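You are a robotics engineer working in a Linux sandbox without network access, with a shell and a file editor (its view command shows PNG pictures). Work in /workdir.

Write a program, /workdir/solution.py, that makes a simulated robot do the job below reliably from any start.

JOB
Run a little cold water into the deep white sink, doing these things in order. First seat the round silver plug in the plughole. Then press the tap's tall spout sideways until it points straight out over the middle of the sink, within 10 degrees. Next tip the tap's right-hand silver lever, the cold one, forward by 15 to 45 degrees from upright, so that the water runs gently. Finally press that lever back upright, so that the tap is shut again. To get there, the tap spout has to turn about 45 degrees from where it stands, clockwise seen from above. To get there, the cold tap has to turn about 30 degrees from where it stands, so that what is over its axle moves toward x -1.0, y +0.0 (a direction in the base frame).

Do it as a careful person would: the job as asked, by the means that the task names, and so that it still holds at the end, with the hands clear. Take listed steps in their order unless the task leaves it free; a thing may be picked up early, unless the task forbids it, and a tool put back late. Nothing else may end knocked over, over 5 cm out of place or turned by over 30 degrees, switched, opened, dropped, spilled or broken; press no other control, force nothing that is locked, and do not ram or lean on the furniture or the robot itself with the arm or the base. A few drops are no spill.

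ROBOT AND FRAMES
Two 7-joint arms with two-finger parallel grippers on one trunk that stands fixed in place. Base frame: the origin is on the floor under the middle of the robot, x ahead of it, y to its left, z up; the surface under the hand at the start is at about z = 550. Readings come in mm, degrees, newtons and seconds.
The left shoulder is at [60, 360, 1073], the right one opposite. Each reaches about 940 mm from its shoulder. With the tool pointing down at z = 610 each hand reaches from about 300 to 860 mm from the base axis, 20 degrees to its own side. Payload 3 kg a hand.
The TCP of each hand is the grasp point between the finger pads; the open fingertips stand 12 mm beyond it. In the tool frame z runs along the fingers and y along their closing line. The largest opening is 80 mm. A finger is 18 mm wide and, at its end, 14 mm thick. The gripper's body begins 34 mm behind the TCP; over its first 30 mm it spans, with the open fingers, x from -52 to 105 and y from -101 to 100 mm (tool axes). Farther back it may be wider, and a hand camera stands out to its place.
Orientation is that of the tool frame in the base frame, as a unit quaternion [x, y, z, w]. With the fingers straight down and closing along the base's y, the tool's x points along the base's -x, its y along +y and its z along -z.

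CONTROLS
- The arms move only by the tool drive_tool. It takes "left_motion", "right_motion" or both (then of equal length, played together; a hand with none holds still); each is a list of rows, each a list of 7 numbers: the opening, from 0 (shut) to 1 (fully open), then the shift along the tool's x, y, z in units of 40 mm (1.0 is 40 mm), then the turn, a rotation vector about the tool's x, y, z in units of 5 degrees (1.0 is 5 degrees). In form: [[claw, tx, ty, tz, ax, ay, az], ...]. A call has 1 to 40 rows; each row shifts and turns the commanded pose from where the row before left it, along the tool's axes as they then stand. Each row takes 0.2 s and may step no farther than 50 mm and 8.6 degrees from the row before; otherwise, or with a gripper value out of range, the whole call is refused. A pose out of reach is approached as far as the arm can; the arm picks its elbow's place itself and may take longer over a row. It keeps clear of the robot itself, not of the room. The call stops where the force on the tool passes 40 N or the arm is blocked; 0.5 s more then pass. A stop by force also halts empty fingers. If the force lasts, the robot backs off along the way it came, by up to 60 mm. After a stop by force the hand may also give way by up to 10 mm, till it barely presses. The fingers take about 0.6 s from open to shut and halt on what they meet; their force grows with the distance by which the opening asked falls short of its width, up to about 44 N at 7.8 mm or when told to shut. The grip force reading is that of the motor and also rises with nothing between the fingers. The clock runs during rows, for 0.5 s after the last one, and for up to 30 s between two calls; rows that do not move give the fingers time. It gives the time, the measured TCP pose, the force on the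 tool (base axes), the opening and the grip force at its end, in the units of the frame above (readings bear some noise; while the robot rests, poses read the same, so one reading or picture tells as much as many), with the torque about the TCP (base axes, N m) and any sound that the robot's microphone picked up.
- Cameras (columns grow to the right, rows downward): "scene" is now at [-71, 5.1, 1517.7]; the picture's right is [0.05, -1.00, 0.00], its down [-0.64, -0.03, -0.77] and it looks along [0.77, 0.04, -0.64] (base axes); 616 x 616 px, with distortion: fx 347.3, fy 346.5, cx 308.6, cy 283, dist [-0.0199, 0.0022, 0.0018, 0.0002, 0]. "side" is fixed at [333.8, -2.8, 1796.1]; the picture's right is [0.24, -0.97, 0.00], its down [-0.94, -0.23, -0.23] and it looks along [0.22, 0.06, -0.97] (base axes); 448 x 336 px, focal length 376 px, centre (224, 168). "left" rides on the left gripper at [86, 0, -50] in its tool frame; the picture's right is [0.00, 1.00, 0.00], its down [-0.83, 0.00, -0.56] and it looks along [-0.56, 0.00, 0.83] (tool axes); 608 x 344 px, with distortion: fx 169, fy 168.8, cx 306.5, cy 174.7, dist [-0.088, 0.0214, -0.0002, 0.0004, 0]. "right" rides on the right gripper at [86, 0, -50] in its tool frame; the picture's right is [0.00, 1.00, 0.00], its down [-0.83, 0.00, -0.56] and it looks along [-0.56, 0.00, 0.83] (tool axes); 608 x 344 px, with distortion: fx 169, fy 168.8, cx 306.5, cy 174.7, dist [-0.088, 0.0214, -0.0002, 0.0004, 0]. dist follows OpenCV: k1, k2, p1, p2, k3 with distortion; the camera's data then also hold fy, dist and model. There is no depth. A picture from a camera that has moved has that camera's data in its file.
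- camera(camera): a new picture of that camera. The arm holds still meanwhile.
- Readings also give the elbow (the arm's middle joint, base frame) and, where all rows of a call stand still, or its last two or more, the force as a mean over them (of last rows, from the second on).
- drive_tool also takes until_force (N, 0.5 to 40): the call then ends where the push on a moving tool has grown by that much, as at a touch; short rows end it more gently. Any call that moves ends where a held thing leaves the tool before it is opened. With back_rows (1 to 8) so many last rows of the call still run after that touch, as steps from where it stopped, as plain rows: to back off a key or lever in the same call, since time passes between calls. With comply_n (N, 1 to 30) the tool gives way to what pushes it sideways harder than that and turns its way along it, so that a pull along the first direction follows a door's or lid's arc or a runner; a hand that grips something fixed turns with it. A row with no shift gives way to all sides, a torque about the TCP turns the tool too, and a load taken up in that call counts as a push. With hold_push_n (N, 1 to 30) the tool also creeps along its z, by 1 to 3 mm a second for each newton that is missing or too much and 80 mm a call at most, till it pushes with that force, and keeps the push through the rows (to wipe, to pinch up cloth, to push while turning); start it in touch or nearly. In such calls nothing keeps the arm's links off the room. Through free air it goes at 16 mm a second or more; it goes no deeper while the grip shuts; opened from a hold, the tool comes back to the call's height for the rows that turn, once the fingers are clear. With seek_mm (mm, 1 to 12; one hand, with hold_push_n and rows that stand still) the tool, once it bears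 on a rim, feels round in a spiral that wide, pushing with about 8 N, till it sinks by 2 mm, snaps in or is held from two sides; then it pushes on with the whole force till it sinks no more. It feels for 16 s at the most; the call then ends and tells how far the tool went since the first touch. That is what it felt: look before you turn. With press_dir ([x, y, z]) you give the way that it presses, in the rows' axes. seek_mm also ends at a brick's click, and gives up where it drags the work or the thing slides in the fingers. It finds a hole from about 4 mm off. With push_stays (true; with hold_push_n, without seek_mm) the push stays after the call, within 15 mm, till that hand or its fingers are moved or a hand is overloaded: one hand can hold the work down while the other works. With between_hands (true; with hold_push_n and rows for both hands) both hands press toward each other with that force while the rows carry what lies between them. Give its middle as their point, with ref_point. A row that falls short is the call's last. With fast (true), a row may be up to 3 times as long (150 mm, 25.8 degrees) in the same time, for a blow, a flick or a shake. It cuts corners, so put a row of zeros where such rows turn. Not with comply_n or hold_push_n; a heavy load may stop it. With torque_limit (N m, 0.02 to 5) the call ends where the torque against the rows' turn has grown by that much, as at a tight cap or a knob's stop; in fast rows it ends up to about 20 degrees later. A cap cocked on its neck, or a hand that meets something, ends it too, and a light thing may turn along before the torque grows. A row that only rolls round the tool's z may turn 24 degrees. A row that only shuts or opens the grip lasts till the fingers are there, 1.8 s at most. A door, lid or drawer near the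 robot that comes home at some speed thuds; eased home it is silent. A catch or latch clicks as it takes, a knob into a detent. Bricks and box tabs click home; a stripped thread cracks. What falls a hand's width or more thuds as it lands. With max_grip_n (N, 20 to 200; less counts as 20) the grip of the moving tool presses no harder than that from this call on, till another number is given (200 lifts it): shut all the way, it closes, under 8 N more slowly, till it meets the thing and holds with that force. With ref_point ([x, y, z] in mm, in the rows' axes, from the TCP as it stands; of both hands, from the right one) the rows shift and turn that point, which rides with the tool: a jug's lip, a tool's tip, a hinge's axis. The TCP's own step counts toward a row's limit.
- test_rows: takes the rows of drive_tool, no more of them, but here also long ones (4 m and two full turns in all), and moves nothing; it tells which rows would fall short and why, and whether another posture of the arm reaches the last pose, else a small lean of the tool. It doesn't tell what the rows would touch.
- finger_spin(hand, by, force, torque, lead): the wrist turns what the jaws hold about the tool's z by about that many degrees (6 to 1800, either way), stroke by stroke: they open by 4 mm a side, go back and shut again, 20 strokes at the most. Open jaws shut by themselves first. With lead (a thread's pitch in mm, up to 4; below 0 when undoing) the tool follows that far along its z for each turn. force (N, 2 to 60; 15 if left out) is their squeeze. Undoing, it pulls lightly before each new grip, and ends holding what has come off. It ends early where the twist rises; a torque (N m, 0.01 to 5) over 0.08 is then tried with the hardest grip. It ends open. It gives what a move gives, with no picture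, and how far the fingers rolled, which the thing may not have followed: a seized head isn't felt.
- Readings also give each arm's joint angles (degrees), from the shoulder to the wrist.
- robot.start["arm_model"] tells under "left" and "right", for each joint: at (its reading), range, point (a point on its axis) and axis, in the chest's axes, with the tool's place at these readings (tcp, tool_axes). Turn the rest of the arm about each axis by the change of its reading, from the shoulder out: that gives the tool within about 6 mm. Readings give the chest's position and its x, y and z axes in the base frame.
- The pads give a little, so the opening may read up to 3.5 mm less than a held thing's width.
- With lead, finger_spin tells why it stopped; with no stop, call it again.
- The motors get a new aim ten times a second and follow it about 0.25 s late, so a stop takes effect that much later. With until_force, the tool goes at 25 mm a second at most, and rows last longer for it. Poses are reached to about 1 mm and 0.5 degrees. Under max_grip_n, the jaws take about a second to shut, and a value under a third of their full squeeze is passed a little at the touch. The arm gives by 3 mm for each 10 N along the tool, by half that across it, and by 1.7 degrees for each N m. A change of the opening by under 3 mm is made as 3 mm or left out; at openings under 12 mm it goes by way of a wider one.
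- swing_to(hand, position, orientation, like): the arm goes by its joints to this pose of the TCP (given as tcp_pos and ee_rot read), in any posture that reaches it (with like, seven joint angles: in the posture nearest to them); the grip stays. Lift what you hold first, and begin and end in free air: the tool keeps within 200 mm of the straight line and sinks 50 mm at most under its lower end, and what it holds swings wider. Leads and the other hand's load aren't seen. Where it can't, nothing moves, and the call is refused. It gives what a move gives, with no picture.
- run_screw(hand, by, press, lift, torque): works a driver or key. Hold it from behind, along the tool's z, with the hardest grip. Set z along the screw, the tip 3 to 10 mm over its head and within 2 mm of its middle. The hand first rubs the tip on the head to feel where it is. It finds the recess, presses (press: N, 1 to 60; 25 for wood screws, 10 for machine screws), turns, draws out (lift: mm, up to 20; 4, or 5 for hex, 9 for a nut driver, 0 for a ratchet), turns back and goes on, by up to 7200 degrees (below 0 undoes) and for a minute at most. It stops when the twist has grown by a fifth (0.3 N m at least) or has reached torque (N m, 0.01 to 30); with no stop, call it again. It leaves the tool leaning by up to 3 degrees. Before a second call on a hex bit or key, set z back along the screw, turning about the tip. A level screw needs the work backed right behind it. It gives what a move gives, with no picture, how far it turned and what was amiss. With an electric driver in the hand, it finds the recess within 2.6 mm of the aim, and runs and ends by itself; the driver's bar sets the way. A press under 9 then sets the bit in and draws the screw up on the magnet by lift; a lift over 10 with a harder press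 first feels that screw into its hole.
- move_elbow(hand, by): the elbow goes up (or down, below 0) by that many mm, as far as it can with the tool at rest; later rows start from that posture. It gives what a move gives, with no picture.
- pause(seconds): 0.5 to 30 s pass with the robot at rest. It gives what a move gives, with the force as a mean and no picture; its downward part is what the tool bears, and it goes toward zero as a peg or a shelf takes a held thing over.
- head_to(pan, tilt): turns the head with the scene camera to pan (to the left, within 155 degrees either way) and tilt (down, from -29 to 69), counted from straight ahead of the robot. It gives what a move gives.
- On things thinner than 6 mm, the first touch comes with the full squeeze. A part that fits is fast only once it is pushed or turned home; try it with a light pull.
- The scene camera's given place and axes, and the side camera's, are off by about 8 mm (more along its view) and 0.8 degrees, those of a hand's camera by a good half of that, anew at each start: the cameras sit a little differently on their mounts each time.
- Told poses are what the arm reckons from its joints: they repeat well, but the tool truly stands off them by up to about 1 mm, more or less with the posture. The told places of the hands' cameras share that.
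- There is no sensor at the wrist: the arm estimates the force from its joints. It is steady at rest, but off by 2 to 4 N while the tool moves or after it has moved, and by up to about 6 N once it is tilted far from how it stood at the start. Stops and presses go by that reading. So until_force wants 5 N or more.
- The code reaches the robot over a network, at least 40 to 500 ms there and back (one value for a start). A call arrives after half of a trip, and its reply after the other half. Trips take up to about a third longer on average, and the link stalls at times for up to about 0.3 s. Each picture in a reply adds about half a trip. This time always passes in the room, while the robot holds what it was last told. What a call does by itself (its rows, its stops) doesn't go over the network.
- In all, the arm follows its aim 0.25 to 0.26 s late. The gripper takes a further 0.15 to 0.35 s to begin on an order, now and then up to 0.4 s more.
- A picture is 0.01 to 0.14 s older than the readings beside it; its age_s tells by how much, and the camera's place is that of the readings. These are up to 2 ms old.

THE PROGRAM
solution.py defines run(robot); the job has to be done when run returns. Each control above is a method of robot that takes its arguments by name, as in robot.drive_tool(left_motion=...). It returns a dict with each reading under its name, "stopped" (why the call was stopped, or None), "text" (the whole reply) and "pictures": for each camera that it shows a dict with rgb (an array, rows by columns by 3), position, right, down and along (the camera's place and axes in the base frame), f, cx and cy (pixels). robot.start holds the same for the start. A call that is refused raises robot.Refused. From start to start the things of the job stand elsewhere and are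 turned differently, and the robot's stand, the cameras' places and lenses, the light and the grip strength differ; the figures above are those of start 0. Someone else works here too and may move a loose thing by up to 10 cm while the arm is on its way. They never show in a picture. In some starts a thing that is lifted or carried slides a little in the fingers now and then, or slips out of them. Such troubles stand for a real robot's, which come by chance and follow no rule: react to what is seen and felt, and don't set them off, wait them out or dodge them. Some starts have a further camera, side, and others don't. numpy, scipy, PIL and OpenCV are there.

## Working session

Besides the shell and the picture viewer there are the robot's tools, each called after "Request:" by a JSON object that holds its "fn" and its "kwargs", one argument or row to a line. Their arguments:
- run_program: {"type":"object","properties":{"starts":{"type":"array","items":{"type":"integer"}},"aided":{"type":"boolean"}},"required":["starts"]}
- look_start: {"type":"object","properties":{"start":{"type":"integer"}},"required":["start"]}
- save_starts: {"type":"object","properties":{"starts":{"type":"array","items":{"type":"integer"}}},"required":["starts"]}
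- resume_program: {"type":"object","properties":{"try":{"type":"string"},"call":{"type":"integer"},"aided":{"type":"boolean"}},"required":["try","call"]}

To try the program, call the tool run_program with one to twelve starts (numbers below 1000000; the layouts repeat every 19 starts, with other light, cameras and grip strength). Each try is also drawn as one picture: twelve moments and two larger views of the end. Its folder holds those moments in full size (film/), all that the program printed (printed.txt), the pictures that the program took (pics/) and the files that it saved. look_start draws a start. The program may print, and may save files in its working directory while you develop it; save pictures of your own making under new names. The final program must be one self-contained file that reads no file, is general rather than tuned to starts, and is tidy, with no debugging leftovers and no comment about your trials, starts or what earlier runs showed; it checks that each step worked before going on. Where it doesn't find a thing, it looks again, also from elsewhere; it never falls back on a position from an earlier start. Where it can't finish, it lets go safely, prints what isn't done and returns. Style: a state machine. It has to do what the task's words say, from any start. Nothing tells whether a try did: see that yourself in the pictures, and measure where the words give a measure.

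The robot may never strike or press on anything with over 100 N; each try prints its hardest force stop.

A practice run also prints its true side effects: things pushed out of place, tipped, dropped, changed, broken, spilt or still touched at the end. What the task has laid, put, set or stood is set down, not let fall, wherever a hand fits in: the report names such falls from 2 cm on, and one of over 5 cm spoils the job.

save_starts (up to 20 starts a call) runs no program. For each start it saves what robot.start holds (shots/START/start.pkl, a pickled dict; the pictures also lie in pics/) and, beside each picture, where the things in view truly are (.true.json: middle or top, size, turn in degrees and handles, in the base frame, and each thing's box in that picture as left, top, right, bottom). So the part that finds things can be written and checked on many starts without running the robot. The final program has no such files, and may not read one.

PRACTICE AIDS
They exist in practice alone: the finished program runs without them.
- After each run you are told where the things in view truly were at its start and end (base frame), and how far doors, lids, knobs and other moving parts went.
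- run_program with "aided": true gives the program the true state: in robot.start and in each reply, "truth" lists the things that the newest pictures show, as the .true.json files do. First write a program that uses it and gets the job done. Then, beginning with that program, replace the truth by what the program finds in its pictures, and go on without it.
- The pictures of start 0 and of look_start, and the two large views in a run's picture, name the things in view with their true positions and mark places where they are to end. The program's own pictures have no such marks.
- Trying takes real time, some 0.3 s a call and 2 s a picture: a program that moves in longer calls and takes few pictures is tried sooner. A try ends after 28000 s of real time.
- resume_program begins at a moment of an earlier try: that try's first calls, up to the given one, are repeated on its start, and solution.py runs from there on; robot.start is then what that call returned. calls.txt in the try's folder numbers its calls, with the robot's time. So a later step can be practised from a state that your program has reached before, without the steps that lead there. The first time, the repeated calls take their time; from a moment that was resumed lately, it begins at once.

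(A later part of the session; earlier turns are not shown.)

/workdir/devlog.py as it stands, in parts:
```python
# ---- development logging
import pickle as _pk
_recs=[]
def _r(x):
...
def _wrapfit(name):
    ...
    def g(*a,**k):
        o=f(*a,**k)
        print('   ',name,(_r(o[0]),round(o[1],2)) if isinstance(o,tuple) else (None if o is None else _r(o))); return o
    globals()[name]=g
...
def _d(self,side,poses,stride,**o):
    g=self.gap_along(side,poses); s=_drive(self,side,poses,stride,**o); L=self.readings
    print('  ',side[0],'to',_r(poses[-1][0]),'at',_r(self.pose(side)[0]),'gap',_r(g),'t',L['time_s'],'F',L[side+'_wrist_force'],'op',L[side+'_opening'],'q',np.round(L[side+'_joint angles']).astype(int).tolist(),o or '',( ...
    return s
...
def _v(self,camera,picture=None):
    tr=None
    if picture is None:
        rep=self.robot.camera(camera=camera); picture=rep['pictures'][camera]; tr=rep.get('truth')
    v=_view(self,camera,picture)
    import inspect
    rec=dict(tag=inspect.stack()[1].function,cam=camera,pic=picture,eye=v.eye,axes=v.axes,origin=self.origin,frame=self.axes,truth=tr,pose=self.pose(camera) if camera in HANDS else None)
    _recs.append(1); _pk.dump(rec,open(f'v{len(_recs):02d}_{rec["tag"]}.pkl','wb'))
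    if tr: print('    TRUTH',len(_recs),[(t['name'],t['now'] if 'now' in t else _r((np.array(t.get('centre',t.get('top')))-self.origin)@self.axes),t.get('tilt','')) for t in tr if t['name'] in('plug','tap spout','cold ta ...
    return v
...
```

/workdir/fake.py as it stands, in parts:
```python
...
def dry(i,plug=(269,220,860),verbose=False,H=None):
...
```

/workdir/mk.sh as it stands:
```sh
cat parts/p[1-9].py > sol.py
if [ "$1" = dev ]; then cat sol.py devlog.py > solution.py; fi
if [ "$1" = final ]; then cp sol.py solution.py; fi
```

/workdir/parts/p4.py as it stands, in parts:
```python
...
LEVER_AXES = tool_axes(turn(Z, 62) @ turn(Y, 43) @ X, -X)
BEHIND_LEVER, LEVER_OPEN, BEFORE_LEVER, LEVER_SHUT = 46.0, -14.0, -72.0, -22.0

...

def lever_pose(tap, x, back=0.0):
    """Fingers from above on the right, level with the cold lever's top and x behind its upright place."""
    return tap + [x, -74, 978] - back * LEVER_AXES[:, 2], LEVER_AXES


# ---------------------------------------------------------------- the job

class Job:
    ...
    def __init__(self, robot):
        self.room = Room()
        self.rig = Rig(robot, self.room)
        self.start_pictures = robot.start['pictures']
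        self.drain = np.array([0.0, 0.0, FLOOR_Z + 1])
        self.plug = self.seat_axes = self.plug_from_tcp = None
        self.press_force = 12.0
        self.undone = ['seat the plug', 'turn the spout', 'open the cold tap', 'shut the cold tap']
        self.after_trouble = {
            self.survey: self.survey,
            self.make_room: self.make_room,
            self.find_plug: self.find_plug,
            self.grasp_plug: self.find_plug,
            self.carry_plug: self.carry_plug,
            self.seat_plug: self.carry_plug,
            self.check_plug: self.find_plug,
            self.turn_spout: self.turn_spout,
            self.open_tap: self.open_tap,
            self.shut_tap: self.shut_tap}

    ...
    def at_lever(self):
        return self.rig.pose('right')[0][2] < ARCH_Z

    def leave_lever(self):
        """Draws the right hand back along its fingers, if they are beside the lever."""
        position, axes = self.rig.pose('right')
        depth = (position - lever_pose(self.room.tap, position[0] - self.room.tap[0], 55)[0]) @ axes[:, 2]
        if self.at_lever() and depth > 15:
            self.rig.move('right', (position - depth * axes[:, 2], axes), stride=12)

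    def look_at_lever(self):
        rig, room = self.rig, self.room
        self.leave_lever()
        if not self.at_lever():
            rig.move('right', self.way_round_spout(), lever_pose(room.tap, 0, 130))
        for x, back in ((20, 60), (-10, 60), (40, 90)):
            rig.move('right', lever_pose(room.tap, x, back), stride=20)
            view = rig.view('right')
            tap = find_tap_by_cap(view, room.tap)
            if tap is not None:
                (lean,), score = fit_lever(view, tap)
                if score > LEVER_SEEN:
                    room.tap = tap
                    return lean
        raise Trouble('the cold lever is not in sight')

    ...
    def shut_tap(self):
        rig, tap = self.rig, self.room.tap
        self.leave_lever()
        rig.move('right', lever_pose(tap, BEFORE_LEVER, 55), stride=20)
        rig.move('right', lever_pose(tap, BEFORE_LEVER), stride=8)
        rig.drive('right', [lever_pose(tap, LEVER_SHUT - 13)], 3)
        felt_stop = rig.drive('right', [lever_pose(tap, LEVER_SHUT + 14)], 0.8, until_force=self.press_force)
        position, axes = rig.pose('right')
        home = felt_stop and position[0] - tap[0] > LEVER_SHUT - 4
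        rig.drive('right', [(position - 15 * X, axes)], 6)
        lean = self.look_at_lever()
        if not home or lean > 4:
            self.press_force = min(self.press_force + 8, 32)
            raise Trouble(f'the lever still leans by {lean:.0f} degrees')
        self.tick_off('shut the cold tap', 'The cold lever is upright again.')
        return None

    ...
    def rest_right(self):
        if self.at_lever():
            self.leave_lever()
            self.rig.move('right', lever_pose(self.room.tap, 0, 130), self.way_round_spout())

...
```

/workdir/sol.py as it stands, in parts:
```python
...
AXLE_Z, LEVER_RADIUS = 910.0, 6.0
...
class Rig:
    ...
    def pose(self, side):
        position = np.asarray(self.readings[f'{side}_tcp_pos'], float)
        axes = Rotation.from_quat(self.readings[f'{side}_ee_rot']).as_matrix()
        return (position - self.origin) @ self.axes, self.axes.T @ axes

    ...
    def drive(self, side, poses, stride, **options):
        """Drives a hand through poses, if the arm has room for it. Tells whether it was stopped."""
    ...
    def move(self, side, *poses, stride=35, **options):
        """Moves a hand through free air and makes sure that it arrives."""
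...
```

```bash
cd /workdir && python - <<'EOF'
s=open('parts/p4.py').read()
s=s.replace("BEHIND_LEVER, LEVER_OPEN, BEFORE_LEVER, LEVER_SHUT = 46.0, -14.0, -72.0, -22.0",
"""# Places of the TCP at the cold lever: behind the axle and above it.
BEHIND_LEVER, LEVER_OPEN, LEVER_SHUT = np.array([[40.0, 77.0], [-16.0, 66.0], [-22.0, 68.0]])""")
a=s.index('def lever_pose'); b=s.index('# ---------------------------------------------------------------- the job')
s=s[:a]+'''def lever_pose(tap, place, back=0.0):
    """Fingers from above on the right, at a place in the cold lever's plane or so far back from it."""
    return tap + [place[0], -74, AXLE_Z + place[1]] - back * LEVER_AXES[:, 2], LEVER_AXES


'''+s[b:]
s=s.replace("""        depth = (position - lever_pose(self.room.tap, position[0] - self.room.tap[0], 55)[0]) @ axes[:, 2]
        if self.at_lever() and depth > 15:
""","""        depth = (position - lever_pose(self.room.tap, LEVER_SHUT, 55)[0])[1] / LEVER_AXES[1, 2]
        if self.at_lever() and depth > 15:
""")
s=s.replace("lever_pose(room.tap, 0, 130)","lever_pose(room.tap, (0, 68), 130)").replace("lever_pose(self.room.tap, 0, 130)","lever_pose(self.room.tap, (0, 68), 130)")
s=s.replace("lever_pose(room.tap, x, back)","lever_pose(room.tap, (x, 68), back)")
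s=s.replace("""                    room.tap = tap
                    return lean
""","""                    room.tap, self.lean = tap, lean
                    return lean
""")
s=s.replace("self.press_force = 12.0","self.lean, self.press_force = 0.0, 12.0")
s=s.replace("""        rig.move('right', lever_pose(tap, BEFORE_LEVER, 55), stride=20)
        rig.move('right', lever_pose(tap, BEFORE_LEVER), stride=8)
        rig.drive('right', [lever_pose(tap, LEVER_SHUT - 13)], 3)
        felt_stop = rig.drive('right', [lever_pose(tap, LEVER_SHUT + 14)], 0.8, until_force=self.press_force)
        position, axes = rig.pose('right')
        home = felt_stop and position[0] - tap[0] > LEVER_SHUT - 4
""","""        lean = np.radians(max(self.lean, 5))
        before = -85 * np.sin(lean) - 36, 70 * np.cos(lean)
        rig.move('right', lever_pose(tap, before, 55), stride=20)
        rig.move('right', lever_pose(tap, before), stride=6)
        rig.drive('right', [lever_pose(tap, LEVER_SHUT - [12, 0])], 3)
        felt_stop = rig.drive('right', [lever_pose(tap, LEVER_SHUT + [14, 0])], 0.8, until_force=self.press_force)
        position, axes = rig.pose('right')
        home = felt_stop and position[0] - tap[0] > LEVER_SHUT[0] - 4
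""")
open('parts/p4.py','w').write(s)
EOF
sh mk.sh dev; python fake.py | cut -c1-220; python - <<'EOF'
import sys; sys.path.insert(0,'/workdir')
import os; os.chdir('/workdir')
from fake import *
for i in(0,1,8,15):
    for p in((269,170,860),(269,145,860),(269,120,860),(240,125,860),(286,125,860),(286,240,860),(0,5,551),(130,200,550),(130,-200,550),(-200,200,550),(-200,-200,550),(100,0,550)):
        dry(i,p)
EOF
```

```text
0 [465.   0.] (269, 220, 860) yaw -0 tilt 0 {'make_ro': 43, 'grasp_p': 35, 'carry_p': 25, 'seat_pl': 92, 'check_p': 91, 'turn_sp': 20, 'open_ta': 8, 'shut_ta': 20, 'leave': 41} joint margin 23
1 [ 565. -100.] (269, 220, 860) yaw -0 tilt 8 {'make_ro': 99, 'grasp_p': 35, 'carry_p': 29, 'seat_pl': 41, 'check_p': 45, 'turn_sp': 20, 'open_ta': 8, 'shut_ta': 20, 'leave': 41} joint margin 24
2 [ 465. -100.] (269, 220, 860) yaw -0 tilt 0 {'make_ro': 72, 'grasp_p': 34, 'carry_p': 25, 'seat_pl': 85, 'check_p': 86, 'turn_sp': 20, 'open_ta': 8, 'shut_ta': 20, 'leave': 41} joint margin 29
3 [ 465. -100.] (269, 220, 860) yaw -0 tilt 0 {'make_ro': 53, 'grasp_p': 35, 'carry_p': 25, 'seat_pl': 82, 'check_p': 83, 'turn_sp': 20, 'open_ta': 8, 'shut_ta': 20, 'leave': 41} joint margin 29
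4 [ 465. -100.] (269, 220, 860) yaw -0 tilt 0 {'make_ro': 41, 'grasp_p': 34, 'carry_p': 25, 'seat_pl': 84, 'check_p': 85, 'turn_sp': 20, 'open_ta': 8, 'shut_ta': 20, 'leave': 41} joint margin 29
5 [515.   0.] (269, 220, 860) yaw -0 tilt 0 {'make_ro': 65, 'grasp_p': 34, 'carry_p': 25, 'seat_pl': 83, 'check_p': 84, 'turn_sp': 20, 'open_ta': 8, 'shut_ta': 20, 'leave': 41} joint margin 31
6 [465.   0.] (269, 220, 860) yaw -0 tilt 0 {'make_ro': 44, 'grasp_p': 35, 'carry_p': 25, 'seat_pl': 92, 'check_p': 90, 'turn_sp': 20, 'open_ta': 8, 'shut_ta': 20, 'leave': 41} joint margin 23
7 [515.  50.] (269, 220, 860) yaw -0 tilt 0 {'make_ro': 61, 'grasp_p': 34, 'carry_p': 25, 'seat_pl': 87, 'check_p': 88, 'turn_sp': 20, 'open_ta': 8, 'shut_ta': 20, 'leave': 41} joint margin 29
8 [565.   0.] (269, 220, 860) yaw -0 tilt 0 {'make_ro': 58, 'grasp_p': 34, 'carry_p': 25, 'seat_pl': 76, 'check_p': 77, 'turn_sp': 20, 'open_ta': 8, 'shut_ta': 20, 'leave': 41} joint margin 30
9 [465. -50.] (269, 220, 860) yaw -0 tilt 0 {'make_ro': 77, 'grasp_p': 34, 'carry_p': 25, 'seat_pl': 88, 'check_p': 89, 'turn_sp': 20, 'open_ta': 8, 'shut_ta': 20, 'leave': 41} joint margin 26
10 [465.   0.] (269, 220, 860) yaw -0 tilt 0 {'make_ro': 44, 'grasp_p': 35, 'carry_p': 25, 'seat_pl': 91, 'check_p': 90, 'turn_sp': 20, 'open_ta': 8, 'shut_ta': 20, 'leave': 41} joint margin 23
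11 [ 515. -100.] (269, 220, 860) yaw -0 tilt 0 {'make_ro': 99, 'grasp_p': 34, 'carry_p': 25, 'seat_pl': 76, 'check_p': 77, 'turn_sp': 20, 'open_ta': 8, 'shut_ta': 20, 'leave': 41} joint margin 27
12 [465.   0.] (269, 220, 860) yaw -0 tilt 0 {'make_ro': 50, 'grasp_p': 34, 'carry_p': 25, 'seat_pl': 91, 'check_p': 90, 'turn_sp': 20, 'open_ta': 8, 'shut_ta': 20, 'leave': 41} joint margin 23
13 [465.   0.] (269, 220, 860) yaw -0 tilt 0 {'make_ro': 45, 'grasp_p': 35, 'carry_p': 25, 'seat_pl': 92, 'check_p': 90, 'turn_sp': 20, 'open_ta': 8, 'shut_ta': 20, 'leave': 41} joint margin 23
14 [465.   0.] (269, 220, 860) yaw -0 tilt 0 {'make_ro': 99, 'grasp_p': 34, 'carry_p': 25, 'seat_pl': 91, 'check_p': 90, 'turn_sp': 20, 'open_ta': 8, 'shut_ta': 20, 'leave': 41} joint margin 23
15 [465.  50.] (269, 220, 860) yaw -0 tilt 0 {'make_ro': 74, 'grasp_p': 34, 'carry_p': 25, 'seat_pl': 92, 'check_p': 90, 'turn_sp': 20, 'open_ta': 8, 'shut_ta': 20, 'leave': 41} joint margin 21
16 [465.   0.] (269, 220, 860) yaw -0 tilt 0 {'make_ro': 92, 'grasp_p': 34, 'carry_p': 25, 'seat_pl': 92, 'check_p': 90, 'turn_sp': 20, 'open_ta': 8, 'shut_ta': 20, 'leave': 41} joint margin 23
17 [515.  50.] (269, 220, 860) yaw -0 tilt 0 {'make_ro': 92, 'grasp_p': 34, 'carry_p': 25, 'seat_pl': 87, 'check_p': 88, 'turn_sp': 20, 'open_ta': 8, 'shut_ta': 20, 'leave': 41} joint margin 29
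18 [515.  50.] (269, 220, 860) yaw 0 tilt 0 {'make_ro': 99, 'grasp_p': 34, 'carry_p': 25, 'seat_pl': 88, 'check_p': 88, 'turn_sp': 20, 'open_ta': 8, 'shut_ta': 20, 'leave': 41} joint margin 29
7.7404844760894775
0 [465.   0.] (269, 170, 860) yaw -30 tilt 8 {'make_ro': 43, 'grasp_p': 21, 'carry_p': 19, 'seat_pl': 72, 'check_p': 71, 'turn_sp': 20, 'open_ta': 8, 'shut_ta': 20, 'leave': 41} joint margin 23
0 [465.   0.] (269, 145, 860) yaw -60 tilt 8 {'make_ro': 43, 'grasp_p': 26, 'carry_p': 43, 'seat_pl': 78, 'check_p': 75, 'turn_sp': 20, 'open_ta': 8, 'shut_ta': 20, 'leave': 41} joint margin 23
0 [465.   0.] (269, 120, 860) yaw -60 tilt 16 {'make_ro': 43, 'grasp_p': 17, 'carry_p': 42, 'seat_pl': 92, 'check_p': 87, 'turn_sp': 20, 'open_ta': 8, 'shut_ta': 20, 'leave': 41} joint margin 24
0 [465.   0.] (240, 125, 860) yaw -60 tilt 16 {'make_ro': 43, 'grasp_p': 27, 'carry_p': 45, 'seat_pl': 93, 'check_p': 88, 'turn_sp': 20, 'open_ta': 8, 'shut_ta': 20, 'leave': 41} joint margin 24
0 [465.   0.] (286, 125, 860) yaw -60 tilt 16 {'make_ro': 43, 'grasp_p': 14, 'carry_p': 13, 'seat_pl': 92, 'check_p': 87, 'turn_sp': 20, 'open_ta': 8, 'shut_ta': 20, 'leave': 41} joint margin 24
0 [465.   0.] (286, 240, 860) yaw -0 tilt 0 {'make_ro': 43, 'grasp_p': 52, 'carry_p': 30, 'seat_pl': 92, 'check_p': 90, 'turn_sp': 20, 'open_ta': 8, 'shut_ta': 20, 'leave': 41} joint margin 23
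0 [465.   0.] (0, 5, 551) yaw -0 tilt 0 {'make_ro': 43, 'grasp_p': 74, 'carry_p': 93, 'seat_pl': 92, 'check_p': 91, 'turn_sp': 20, 'open_ta': 8, 'shut_ta': 20, 'leave': 41} joint margin 23
0 [465.   0.] (130, 200, 550)  FAIL grasp_plug the hand has no room at the plug {'make_ro': 43} joint margin 48
0 [465.   0.] (130, -200, 550)  FAIL grasp_plug the hand has no room at the plug {'make_ro': 43} joint margin 48
0 [465.   0.] (-200, 200, 550)  FAIL grasp_plug the hand has no room at the plug {'make_ro': 43} joint margin 48
0 [465.   0.] (-200, -200, 550)  FAIL grasp_plug the hand has no room at the plug {'make_ro': 43} joint margin 48
0 [465.   0.] (100, 0, 550) yaw -0 tilt 0 {'make_ro': 43, 'grasp_p': 44, 'carry_p': 44, 'seat_pl': 92, 'check_p': 91, 'turn_sp': 20, 'open_ta': 8, 'shut_ta': 20, 'leave': 41} joint margin 23
1 [ 565. -100.] (269, 170, 860) yaw -30 tilt 8 {'make_ro': 99, 'grasp_p': 21, 'carry_p': 19, 'seat_pl': 47, 'check_p': 50, 'turn_sp': 20, 'open_ta': 8, 'shut_ta': 20, 'leave': 41} joint margin 24
1 [ 565. -100.] (269, 145, 860) yaw -60 tilt 16 {'make_ro': 99, 'grasp_p': 26, 'carry_p': 39, 'seat_pl': 52, 'check_p': 81, 'turn_sp': 20, 'open_ta': 8, 'shut_ta': 20, 'leave': 41} joint margin 21
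1 [ 565. -100.] (269, 120, 860) yaw -60 tilt 16 {'make_ro': 99, 'grasp_p': 17, 'carry_p': 42, 'seat_pl': 51, 'check_p': 79, 'turn_sp': 20, 'open_ta': 8, 'shut_ta': 20, 'leave': 41} joint margin 21
1 [ 565. -100.] (240, 125, 860) yaw -60 tilt 16 {'make_ro': 99, 'grasp_p': 27, 'carry_p': 45, 'seat_pl': 52, 'check_p': 81, 'turn_sp': 20, 'open_ta': 8, 'shut_ta': 20, 'leave': 41} joint margin 21
1 [ 565. -100.] (286, 125, 860) yaw -45 tilt 25 {'make_ro': 99, 'grasp_p': 11, 'carry_p': 41, 'seat_pl': 17, 'check_p': 42, 'turn_sp': 20, 'open_ta': 8, 'shut_ta': 20, 'leave': 41} joint margin 17
1 [ 565. -100.] (286, 240, 860) yaw -0 tilt 8 {'make_ro': 99, 'grasp_p': 40, 'carry_p': 35, 'seat_pl': 40, 'check_p': 45, 'turn_sp': 20, 'open_ta': 8, 'shut_ta': 20, 'leave': 41} joint margin 24
1 [ 565. -100.] (0, 5, 551) yaw -0 tilt 0 {'make_ro': 99, 'grasp_p': 71, 'carry_p': 71, 'seat_pl': 65, 'check_p': 70, 'turn_sp': 20, 'open_ta': 8, 'shut_ta': 20, 'leave': 41} joint margin 22
1 [ 565. -100.] (130, 200, 550)  FAIL grasp_plug the hand has no room at the plug {'make_ro': 99} joint margin 45
1 [ 565. -100.] (130, -200, 550)  FAIL grasp_plug the hand has no room at the plug {'make_ro': 99} joint margin 45
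1 [ 565. -100.] (-200, 200, 550)  FAIL grasp_plug the hand has no room at the plug {'make_ro': 99} joint margin 45
1 [ 565. -100.] (-200, -200, 550)  FAIL grasp_plug the hand has no room at the plug {'make_ro': 99} joint margin 45
1 [ 565. -100.] (100, 0, 550) yaw 0 tilt 8 {'make_ro': 99, 'grasp_p': 39, 'carry_p': 65, 'seat_pl': 42, 'check_p': 46, 'turn_sp': 20, 'open_ta': 8, 'shut_ta': 20, 'leave': 41} joint margin 3
8 [565.   0.] (269, 170, 860) yaw -30 tilt 8 {'make_ro': 58, 'grasp_p': 20, 'carry_p': 19, 'seat_pl': 56, 'check_p': 56, 'turn_sp': 20, 'open_ta': 8, 'shut_ta': 20, 'leave': 41} joint margin 31
8 [565.   0.] (269, 145, 860) yaw -60 tilt 8 {'make_ro': 58, 'grasp_p': 26, 'carry_p': 43, 'seat_pl': 68, 'check_p': 68, 'turn_sp': 20, 'open_ta': 8, 'shut_ta': 20, 'leave': 41} joint margin 30
8 [565.   0.] (269, 120, 860) yaw -60 tilt 16 {'make_ro': 58, 'grasp_p': 16, 'carry_p': 42, 'seat_pl': 85, 'check_p': 88, 'turn_sp': 20, 'open_ta': 8, 'shut_ta': 20, 'leave': 41} joint margin 28
8 [565.   0.] (240, 125, 860) yaw -60 tilt 16 {'make_ro': 58, 'grasp_p': 27, 'carry_p': 45, 'seat_pl': 86, 'check_p': 88, 'turn_sp': 20, 'open_ta': 8, 'shut_ta': 20, 'leave': 41} joint margin 28
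8 [565.   0.] (286, 125, 860) yaw -60 tilt 16 {'make_ro': 58, 'grasp_p': 14, 'carry_p': 13, 'seat_pl': 85, 'check_p': 88, 'turn_sp': 20, 'open_ta': 8, 'shut_ta': 20, 'leave': 41} joint margin 28
8 [565.   0.] (286, 240, 860) yaw -0 tilt 0 {'make_ro': 58, 'grasp_p': 52, 'carry_p': 30, 'seat_pl': 76, 'check_p': 77, 'turn_sp': 20, 'open_ta': 8, 'shut_ta': 20, 'leave': 41} joint margin 30
8 [565.   0.] (0, 5, 551) yaw -0 tilt 0 {'make_ro': 58, 'grasp_p': 77, 'carry_p': 77, 'seat_pl': 76, 'check_p': 77, 'turn_sp': 20, 'open_ta': 8, 'shut_ta': 20, 'leave': 41} joint margin 30
8 [565.   0.] (130, 200, 550)  FAIL grasp_plug the hand has no room at the plug {'make_ro': 58} joint margin 57
8 [565.   0.] (130, -200, 550)  FAIL grasp_plug the hand has no room at the plug {'make_ro': 58} joint margin 57
8 [565.   0.] (-200, 200, 550)  FAIL grasp_plug the hand has no room at the plug {'make_ro': 58} joint margin 57
8 [565.   0.] (-200, -200, 550)  FAIL grasp_plug the hand has no room at the plug {'make_ro': 58} joint margin 57
8 [565.   0.] (100, 0, 550) yaw -0 tilt 0 {'make_ro': 58, 'grasp_p': 44, 'carry_p': 44, 'seat_pl': 76, 'check_p': 77, 'turn_sp': 20, 'open_ta': 8, 'shut_ta': 20, 'leave': 41} joint margin 18
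15 [465.  50.] (269, 170, 860) yaw -30 tilt 8 {'make_ro': 74, 'grasp_p': 21, 'carry_p': 19, 'seat_pl': 68, 'check_p': 68, 'turn_sp': 20, 'open_ta': 8, 'shut_ta': 20, 'leave': 41} joint margin 21
15 [465.  50.] (269, 145, 860) yaw -60 tilt 8 {'make_ro': 74, 'grasp_p': 26, 'carry_p': 44, 'seat_pl': 77, 'check_p': 76, 'turn_sp': 20, 'open_ta': 8, 'shut_ta': 20, 'leave': 41} joint margin 21
15 [465.  50.] (269, 120, 860) yaw -60 tilt 16 {'make_ro': 74, 'grasp_p': 17, 'carry_p': 42, 'seat_pl': 96, 'check_p': 96, 'turn_sp': 20, 'open_ta': 8, 'shut_ta': 20, 'leave': 41} joint margin 22
15 [465.  50.] (240, 125, 860) yaw -60 tilt 16 {'make_ro': 74, 'grasp_p': 27, 'carry_p': 45, 'seat_pl': 96, 'check_p': 96, 'turn_sp': 20, 'open_ta': 8, 'shut_ta': 20, 'leave': 41} joint margin 22
15 [465.  50.] (286, 125, 860) yaw -60 tilt 16 {'make_ro': 74, 'grasp_p': 14, 'carry_p': 13, 'seat_pl': 96, 'check_p': 96, 'turn_sp': 20, 'open_ta': 8, 'shut_ta': 20, 'leave': 41} joint margin 22
15 [465.  50.] (286, 240, 860) yaw -0 tilt 0 {'make_ro': 74, 'grasp_p': 52, 'carry_p': 30, 'seat_pl': 91, 'check_p': 90, 'turn_sp': 20, 'open_ta': 8, 'shut_ta': 20, 'leave': 41} joint margin 21
15 [465.  50.] (0, 5, 551) yaw -0 tilt 0 {'make_ro': 74, 'grasp_p': 93, 'carry_p': 93, 'seat_pl': 93, 'check_p': 92, 'turn_sp': 20, 'open_ta': 8, 'shut_ta': 20, 'leave': 41} joint margin 21
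15 [465.  50.] (130, 200, 550)  FAIL grasp_plug the hand has no room at the plug {'make_ro': 74} joint margin 33
15 [465.  50.] (130, -200, 550)  FAIL grasp_plug the hand has no room at the plug {'make_ro': 74} joint margin 33
15 [465.  50.] (-200, 200, 550)  FAIL grasp_plug the hand has no room at the plug {'make_ro': 74} joint margin 33
15 [465.  50.] (-200, -200, 550)  FAIL grasp_plug the hand has no room at the plug {'make_ro': 74} joint margin 33
15 [465.  50.] (100, 0, 550) yaw -0 tilt 0 {'make_ro': 74, 'grasp_p': 44, 'carry_p': 44, 'seat_pl': 93, 'check_p': 92, 'turn_sp': 20, 'open_ta': 8, 'shut_ta': 20, 'leave': 41} joint margin 21
```

Request:
{"fn": "run_program", "kwargs": {
  "starts": [1],
  "aided": true
}}

```text
start 1: the program ran to its end; ended at 92 s after 41 calls; force stops 0; side effects: none; picture: runs/007_start1/film.png
truly, at the start (base frame, mm): plug middle [834.0, 120.0, 873.0], turned -90.0 degrees; deep sink plug hole top [565.0, -100.0, 550.0], turned -90.0 degrees; tap spout middle [782.0, -155.0, 1130.0], turned to 45.0 degrees (shut 0.0, open 60.0); cold tap middle [837.0, -164.0, 931.0], turned to -0.0 degrees (shut 0.0, open 85.0); heated airer switch middle [677.0, 230.0, 1416.0], turned to -10.0 degrees (shut -10.0, open 10.0); mangle pressure screw middle [870.0, -630.0, 1201.0], turned to 0.0 degrees (shut 0.0, open 270.0)
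truly, at the end (base frame, mm): plug middle [564.0, -101.0, 564.0], turned -90.0 degrees; deep sink plug hole top [565.0, -100.0, 550.0], turned -90.0 degrees; tap spout middle [759.0, -103.0, 1130.0], turned to 2.3 degrees (shut 0.0, open 60.0); cold tap middle [837.0, -164.0, 931.0], turned to -0.0 degrees (shut 0.0, open 85.0); heated airer switch middle [677.0, 230.0, 1416.0], turned to -10.0 degrees (shut -10.0, open 10.0); mangle pressure screw middle [870.0, -630.0, 1201.0], turned to 0.0 degrees (shut 0.0, open 270.0); hot tap middle [837.0, -37.0, 931.0], turned to 0.0 degrees (shut 0.0, open 85.0); mangle roller yoke middle [870.0, -630.0, 1092.0], slid to 0.0 (shut 0.0, open 4.0); mangle top roller middle [870.0, -630.0, 1052.0], turned to 0.0 degrees (shut 0.0, open 360.0)
truly, parts that move: tap spout turns from 0 (shut) to 60 (open) degrees: 45 at the start, 2.3 to 45 on the way, 2.3 at the end; cold tap turns from 0 (shut) to 85 (open) degrees: -0 at the start, -0 to 34 on the way, -0 at the end; heated airer switch turns from -10 (shut) to 10 (open) degrees: -10 at the start, -10 to -10 on the way, -10 at the end; mangle pressure screw turns from 0 (shut) to 270 (open) degrees: 0 at the start, 0 to 0 on the way, 0 at the end; mangle roller yoke slides from 0 (shut) to 4 (open) mm: 0 at the start, 0 to 0 on the way, 0 at the end; hot tap turns from 0 (shut) to 85 (open) degrees: 0 at the start, 0 to 0 on the way, 0 at the end; carousel peg turns from 0 (shut) to 17 (open) degrees: -0 at the start, -0 to -0 on the way, -0 at the end; carousel peg turns from 0 (shut) to 17 (open) degrees: -0 at the start, -0 to -0 on the way, -0 at the end
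pout', 2.3, ''), ('cold tap', -0.0, '')]
    find_tap_by_cap [271.0, 3.6, 0.0]
    fit_lever ([1.8], 0.43)
   r to [311.0, -70.4, 987.0] at [311.4, -70.4, 985.8] gap 8.0 t 60.2 F [0.0, 0.8, -0.3] op 0.0 q [18, 50, -18, 67, 68, 53, -110]   
   r to [255.0, -70.4, 976.0] at [254.3, -69.7, 976.9] gap inf t 64.9 F [4.6, 0.1, -1.7] op 0.0 q [23, 39, -19, 86, 73, 48, -119]   
   r to [266.3, -69.7, 976.9] at [266.1, -69.2, 975.6] gap 17.0 t 66.0 F [0.5, 0.9, 0.1] op 0.0 q [22, 41, -19, 82, 72, 49, -117]   
   r to [246.6, -105.6, 1014.6] at [246.3, -105.8, 1015.1] gap 52.0 t 67.7 F [1.4, 2.5, -0.3] op 0.0 q [21, 34, -20, 89, 70, 51, -118]   
   r to [270.4, -109.1, 1018.9] at [271.2, -109.2, 1019.1] gap 31.7 t 68.9 F [-0.9, 1.6, -0.5] op 0.0 q [19, 38, -20, 82, 69, 54, -116]   
    TRUTH 12 [('plug', [-1.4, 3.3, 564.0], 0), ('deep sink plug hole', [-0.4, 4.3, 550.0], ''), ('tap spout', 2.3, ''), ('cold tap', 34.0, '')]
    find_tap_by_cap [271.0, 3.4, 0.0]
    fit_lever ([33.7], 0.5)
The cold lever leans forward by 34 degrees.
   r to [169.0, -106.1, 1005.8] at [168.6, -105.9, 1005.1] gap 46.0 t 71.2 F [2.2, 2.3, -1.4] op 0.0 q [25, 22, -20, 108, 73, 46, -126]   
   r to [187.9, -70.6, 968.2] at [187.6, -70.8, 967.3] gap 39.8 t 73.9 F [0.6, 1.0, 0.8] op 0.0 q [25, 29, -17, 103, 76, 43, -127]   
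   r to [237.0, -70.6, 978.0] at [236.6, -70.7, 979.0] gap 27.5 t 78.0 F [-5.2, 1.7, 2.1] op 0.0 q [23, 36, -17, 91, 73, 47, -121]   
   r to [263.0, -70.6, 978.0] at [250.4, -70.6, 979.1] gap 19.8 t 84.0 F [-7.2, 1.6, -0.1] op 0.0 q [22, 38, -17, 87, 72, 48, -119] {'until_force': 12.0} STOP stopped in row 26 (right hand): the force on the tool changed by as much as was asked; the 
   r to [235.4, -70.6, 979.1] at [238.0, -70.3, 976.9] gap inf t 85.3 F [2.0, 1.8, 0.4] op 0.0 q [23, 36, -17, 90, 73, 46, -121]   
   r to [219.0, -106.0, 1014.8] at [218.7, -106.3, 1014.6] gap 44.6 t 87.0 F [0.9, 2.4, 0.1] op 0.0 q [22, 29, -19, 96, 70, 49, -121]   
   r to [270.4, -109.3, 1018.9] at [270.4, -109.3, 1019.8] gap 31.5 t 88.4 F [-0.8, 2.8, -1.0] op 0.0 q [18, 38, -18, 82, 68, 53, -115]   
    TRUTH 13 [('plug', [-1.4, 3.3, 564.0], 0), ('deep sink plug hole', [-0.4, 4.3, 550.0], ''), ('tap spout', 2.3, ''), ('cold tap', -0.0, '')]
    find_tap_by_cap [271.3, 4.0, 0.0]
    fit_lever ([1.9], 0.5)
The cold lever is upright again.
   r to [121.3, -166.0, 1230.0] at [119.7, -165.6, 1229.2] gap 43.1 t 91.8 F [0.1, 0.3, -1.0] op 0.0 q [29, -7, -21, 118, 16, 31, -28]   
The job is done.
```

```bash
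cd /workdir && cut -c1-230 runs/007_start1/printed.txt | head -60
```

```text
    fit_drain ([589.4, -85.3], 0.93)
    fit_sink ([591.4, -84.3, -0.4], 0.56)
    fit_camera_offset ([-2.5, -1.1, -5.9], 6.69)
    fit_camera_offset ([2.7, 1.0, 6.7], 4.85)
    fit_sink ([565.4, -104.3, -0.3], 0.59)
    fit_spout ([267.1, 6.2, 53.5], 0.18)
    fit_plug ([267.1, 222.2, 860.0], 0.5)
    fit_plug ([154.8, 13.5, 550.0], 0.22)
   r to [-50.0, -330.0, 1250.0] at [-50.4, -329.9, 1249.5] gap 195.3 t 2.4 F [1.7, 3.5, -0.4] op 80.0 q [-3, -18, -6, 112, -2, 86, -8]   
   l to [-98.8, 190.0, 1080.0] at [-99.3, 189.7, 1079.9] gap 156.3 t 4.1 F [-0.4, 0.4, 0.0] op 80.0 q [21, -10, 12, 129, 2, 61, 32]   
   l to [267.1, 222.2, 938.0] at [268.0, 223.3, 938.9] gap 37.7 t 7.3 F [-0.5, 0.2, 0.0] op 48.0 q [15, 56, 5, 53, -7, 64, 20]   
    TRUTH 6 [('plug', [267.4, 225.8, 873.0], 0), ('deep sink plug hole', [-0.4, 4.3, 550.0], ''), ('tap spout', 45.0, ''), ('cold tap', -0.0, '')]
    fit_plug ([268.7, 224.9, 860.0], 0.47)
   l to [268.7, 224.9, 883.0] at [269.1, 224.4, 882.5] gap 41.3 t 10.8 F [-0.2, 0.1, -1.1] op 48.0 q [16, 59, 4, 56, -7, 57, 21] {'until_force': 12}  
   l to [269.1, 224.4, 938.0] at [269.1, 223.7, 938.3] gap 38.5 t 14.0 F [-1.2, 0.3, -2.4] op 20.0 q [16, 56, 4, 54, -7, 62, 20]   
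   l to [0.0, 0.0, 675.0] at [-0.2, 0.7, 674.7] gap 32.1 t 18.0 F [-0.6, 0.7, -0.1] op 20.0 q [42, 59, 1, 90, -15, 25, 55]   
    TRUTH 7 [('plug', [-1.4, 1.3, 666.0], 0), ('deep sink plug hole', [-0.4, 4.3, 550.0], ''), ('tap spout', 45.0, ''), ('cold tap', -0.0, '')]
    fit_drain ([-0.9, 3.1], 0.92)
    fit_plug ([0.1, 1.0, 653.2], 0.33)
   l to [-1.2, 2.9, 586.5] at [-1.3, 3.5, 587.2] gap 43.4 t 20.3 F [-0.7, 0.8, -1.1] op 20.0 q [42, 73, 0, 80, -15, 22, 55]   
   l to [-1.2, 2.9, 554.5] at [-0.4, 2.4, 572.3] gap 38.5 t 26.1 F [1.2, -0.9, -0.5] op 19.8 q [42, 76, 0, 77, -15, 22, 55] {'until_force': 22} STOP stopped in row 25 (left hand): the force on the tool changed by as much as was as
   l to [-1.2, 3.6, 628.0] at [-0.7, 3.3, 628.9] gap 43.2 t 29.4 F [-0.7, -1.0, -1.6] op 47.8 q [42, 66, 0, 86, -14, 23, 55]   
    TRUTH 8 [('plug', [-1.4, 3.3, 564.0], 0), ('deep sink plug hole', [-0.4, 4.3, 550.0], ''), ('tap spout', 45.0, ''), ('cold tap', -0.0, '')]
    fit_plug ([-4.1, 2.4, 551.0], 0.62)
   l to [-60.0, 300.0, 1100.0] at [-59.0, 297.8, 1101.5] gap 59.7 t 34.1 F [-0.3, 0.4, -0.9] op 47.8 q [18, -13, 2, 129, 0, 64, 20]   
   l to [-60.0, 300.0, 1100.0] at [-59.7, 300.3, 1099.9] gap 118.3 t 35.0 F [0.3, -0.1, -0.4] op 47.8 q [18, -13, 2, 129, 0, 64, 20]   
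The plug is seated, 3.3 mm from the middle.
   r to [177.5, -220.2, 1275.7] at [177.4, -220.2, 1275.7] gap 126.1 t 37.7 F [0.8, 1.4, -2.2] op 0.0 q [3, 10, -8, 86, 38, 66, -69]   
    TRUTH 9 [('plug', [-1.4, 3.3, 564.0], 0), ('deep sink plug hole', [-0.4, 4.3, 550.0], ''), ('tap spout', 45.0, ''), ('cold tap', -0.0, '')]
    fit_spout ([274.1, 4.1, 44.4], 0.45)
   r to [199.1, -148.5, 1183.8] at [199.1, -147.5, 1183.9] gap 19.9 t 40.5 F [1.4, 1.9, -0.1] op 0.0 q [9, 12, -4, 98, 38, 44, -61]   
   r to [115.9, -25.5, 1183.8] at [116.6, -27.3, 1184.1] gap 94.3 t 48.6 F [1.5, -0.6, 1.1] op 0.0 q [20, 1, 1, 114, -29, 30, 42]   
   r to [77.4, -55.0, 1229.7] at [77.5, -54.8, 1228.2] gap 59.2 t 50.4 F [0.8, -0.8, -2.1] op 0.0 q [20, -9, 1, 119, -24, 34, 37]   
   r to [38.8, -55.0, 1275.7] at [38.7, -55.4, 1275.6] gap 98.1 t 51.5 F [0.7, 0.8, -1.6] op 0.0 q [21, -16, 2, 120, -22, 40, 35]   
    TRUTH 10 [('plug', [-1.4, 3.3, 564.0], 0), ('deep sink plug hole', [-0.4, 4.3, 550.0], ''), ('tap spout', 2.3, ''), ('cold tap', -0.0, '')]
    fit_spout ([278.4, 3.4, 1.8], 0.39)
The spout points out over the sink, 2 degrees off.
   r to [227.4, -157.9, 1066.7] at [227.3, -157.9, 1067.9] gap 41.0 t 55.3 F [0.2, 2.6, 0.4] op 0.0 q [19, 27, -23, 92, 66, 57, -117]   
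   r to [271.4, -112.7, 1018.9] at [271.8, -113.2, 1018.7] gap 28.0 t 56.9 F [0.2, -0.3, -0.1] op 0.0 q [19, 38, -20, 81, 69, 54, -116]   
    TRUTH 11 [('plug', [-1.4, 3.3, 564.0], 0), ('deep sink plug hole', [-0.4, 4.3, 550.0], ''), ('tap spout', 2.3, ''), ('cold tap', -0.0, '')]
    find_tap_by_cap [271.0, 3.6, 0.0]
    fit_lever ([1.8], 0.43)
   r to [311.0, -70.4, 987.0] at [311.4, -70.4, 985.8] gap 8.0 t 60.2 F [0.0, 0.8, -0.3] op 0.0 q [18, 50, -18, 67, 68, 53, -110]   
   r to [255.0, -70.4, 976.0] at [254.3, -69.7, 976.9] gap inf t 64.9 F [4.6, 0.1, -1.7] op 0.0 q [23, 39, -19, 86, 73, 48, -119]   
   r to [266.3, -69.7, 976.9] at [266.1, -69.2, 975.6] gap 17.0 t 66.0 F [0.5, 0.9, 0.1] op 0.0 q [22, 41, -19, 82, 72, 49, -117]   
   r to [246.6, -105.6, 1014.6] at [246.3, -105.8, 1015.1] gap 52.0 t 67.7 F [1.4, 2.5, -0.3] op 0.0 q [21, 34, -20, 89, 70, 51, -118]   
   r to [270.4, -109.1, 1018.9] at [271.2, -109.2, 1019.1] gap 31.7 t 68.9 F [-0.9, 1.6, -0.5] op 0.0 q [19, 38, -20, 82, 69, 54, -116]   
    TRUTH 12 [('plug', [-1.4, 3.3, 564.0], 0), ('deep sink plug hole', [-0.4, 4.3, 550.0], ''), ('tap spout', 2.3, ''), ('cold tap', 34.0, '')]
    find_tap_by_cap [271.0, 3.4, 0.0]
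    fit_lever ([33.7], 0.5)
The cold lever leans forward by 34 degrees.
   r to [169.0, -106.1, 1005.8] at [168.6, -105.9, 1005.1] gap 46.0 t 71.2 F [2.2, 2.3, -1.4] op 0.0 q [25, 22, -20, 108, 73, 46, -126]   
   r to [187.9, -70.6, 968.2] at [187.6, -70.8, 967.3] gap 39.8 t 73.9 F [0.6, 1.0, 0.8] op 0.0 q [25, 29, -17, 103, 76, 43, -127]   
   r to [237.0, -70.6, 978.0] at [236.6, -70.7, 979.0] gap 27.5 t 78.0 F [-5.2, 1.7, 2.1] op 0.0 q [23, 36, -17, 91, 73, 47, -121]   
   r to [263.0, -70.6, 978.0] at [250.4, -70.6, 979.1] gap 19.8 t 84.0 F [-7.2, 1.6, -0.1] op 0.0 q [22, 38, -17, 87, 72, 48, -119] {'until_force': 12.0} STOP stopped in row 26 (right hand): the force on the tool changed by as muc
   r to [235.4, -70.6, 979.1] at [238.0, -70.3, 976.9] gap inf t 85.3 F [2.0, 1.8, 0.4] op 0.0 q [23, 36, -17, 90, 73, 46, -121]   
   r to [219.0, -106.0, 1014.8] at [218.7, -106.3, 1014.6] gap 44.6 t 87.0 F [0.9, 2.4, 0.1] op 0.0 q [22, 29, -19, 96, 70, 49, -121]   
   r to [270.4, -109.3, 1018.9] at [270.4, -109.3, 1019.8] gap 31.5 t 88.4 F [-0.8, 2.8, -1.0] op 0.0 q [18, 38, -18, 82, 68, 53, -115]   
    TRUTH 13 [('plug', [-1.4, 3.3, 564.0], 0), ('deep sink plug hole', [-0.4, 4.3, 550.0], ''), ('tap spout', 2.3, ''), ('cold tap', -0.0, '')]
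    find_tap_by_cap [271.3, 4.0, 0.0]
```

View /workdir/runs/007_start1/film.png

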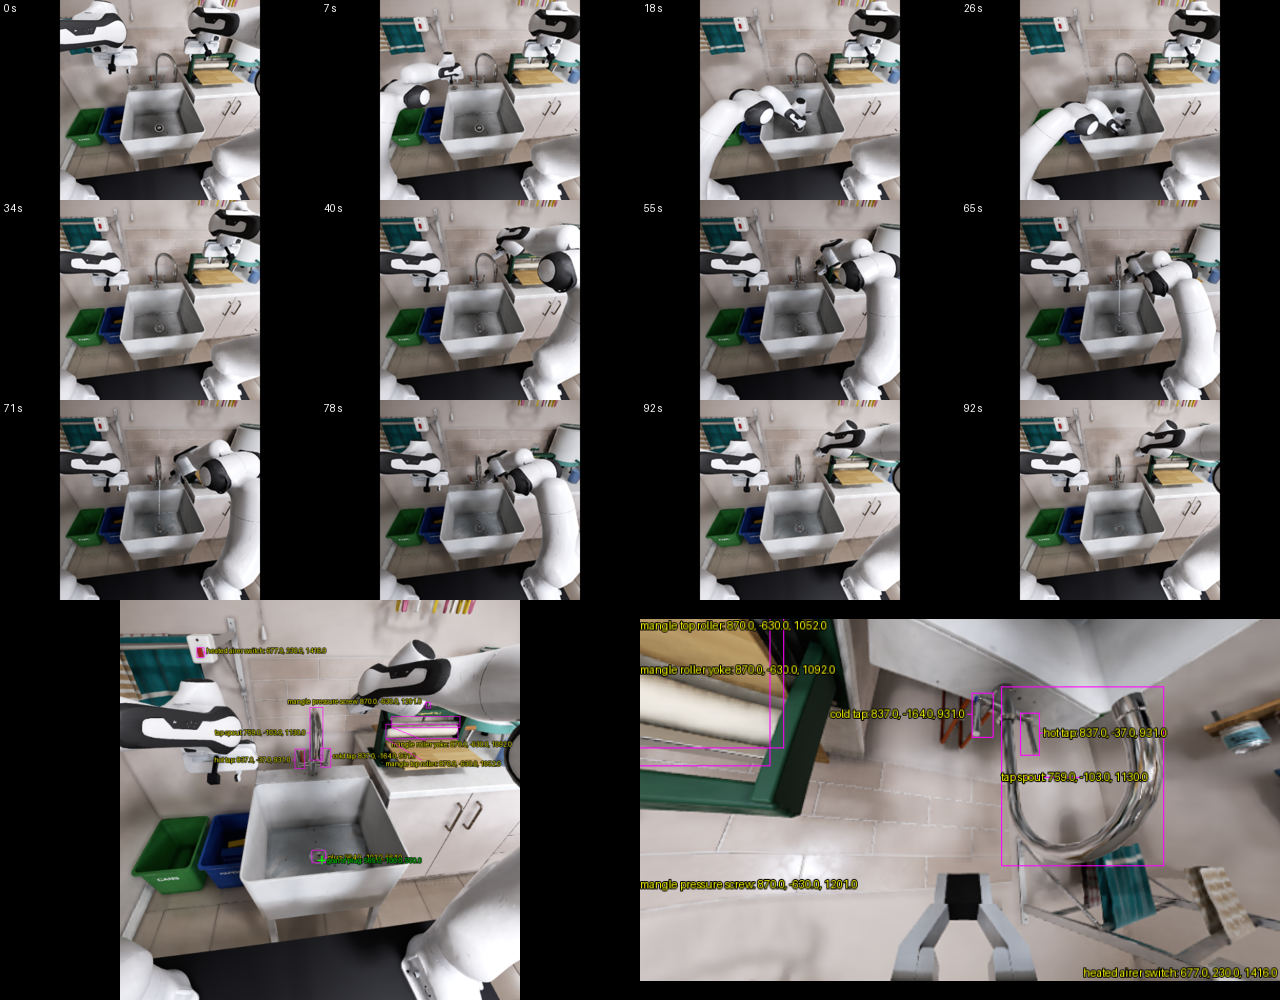

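```bash
cd /workdir && python - <<'EOF'
s=open('devlog.py').read()
s=s.replace("import pickle as _pk\n","import pickle as _pk, builtins as _b\ndef _log(*a):\n    with open('dev.txt','a') as f: _b.print(*a,file=f)\ndef print(*a):\n    _log(*a); _b.print(*a)\n")
s=s.replace("        print('   ',name","        _log('   ',name").replace("    print('  ',side[0]","    _log('  ',side[0]").replace("if tr: print(","if tr: _log(")
open('devlog.py','w').write(s)
EOF
sh mk.sh dev
```

```text
(no output)
```

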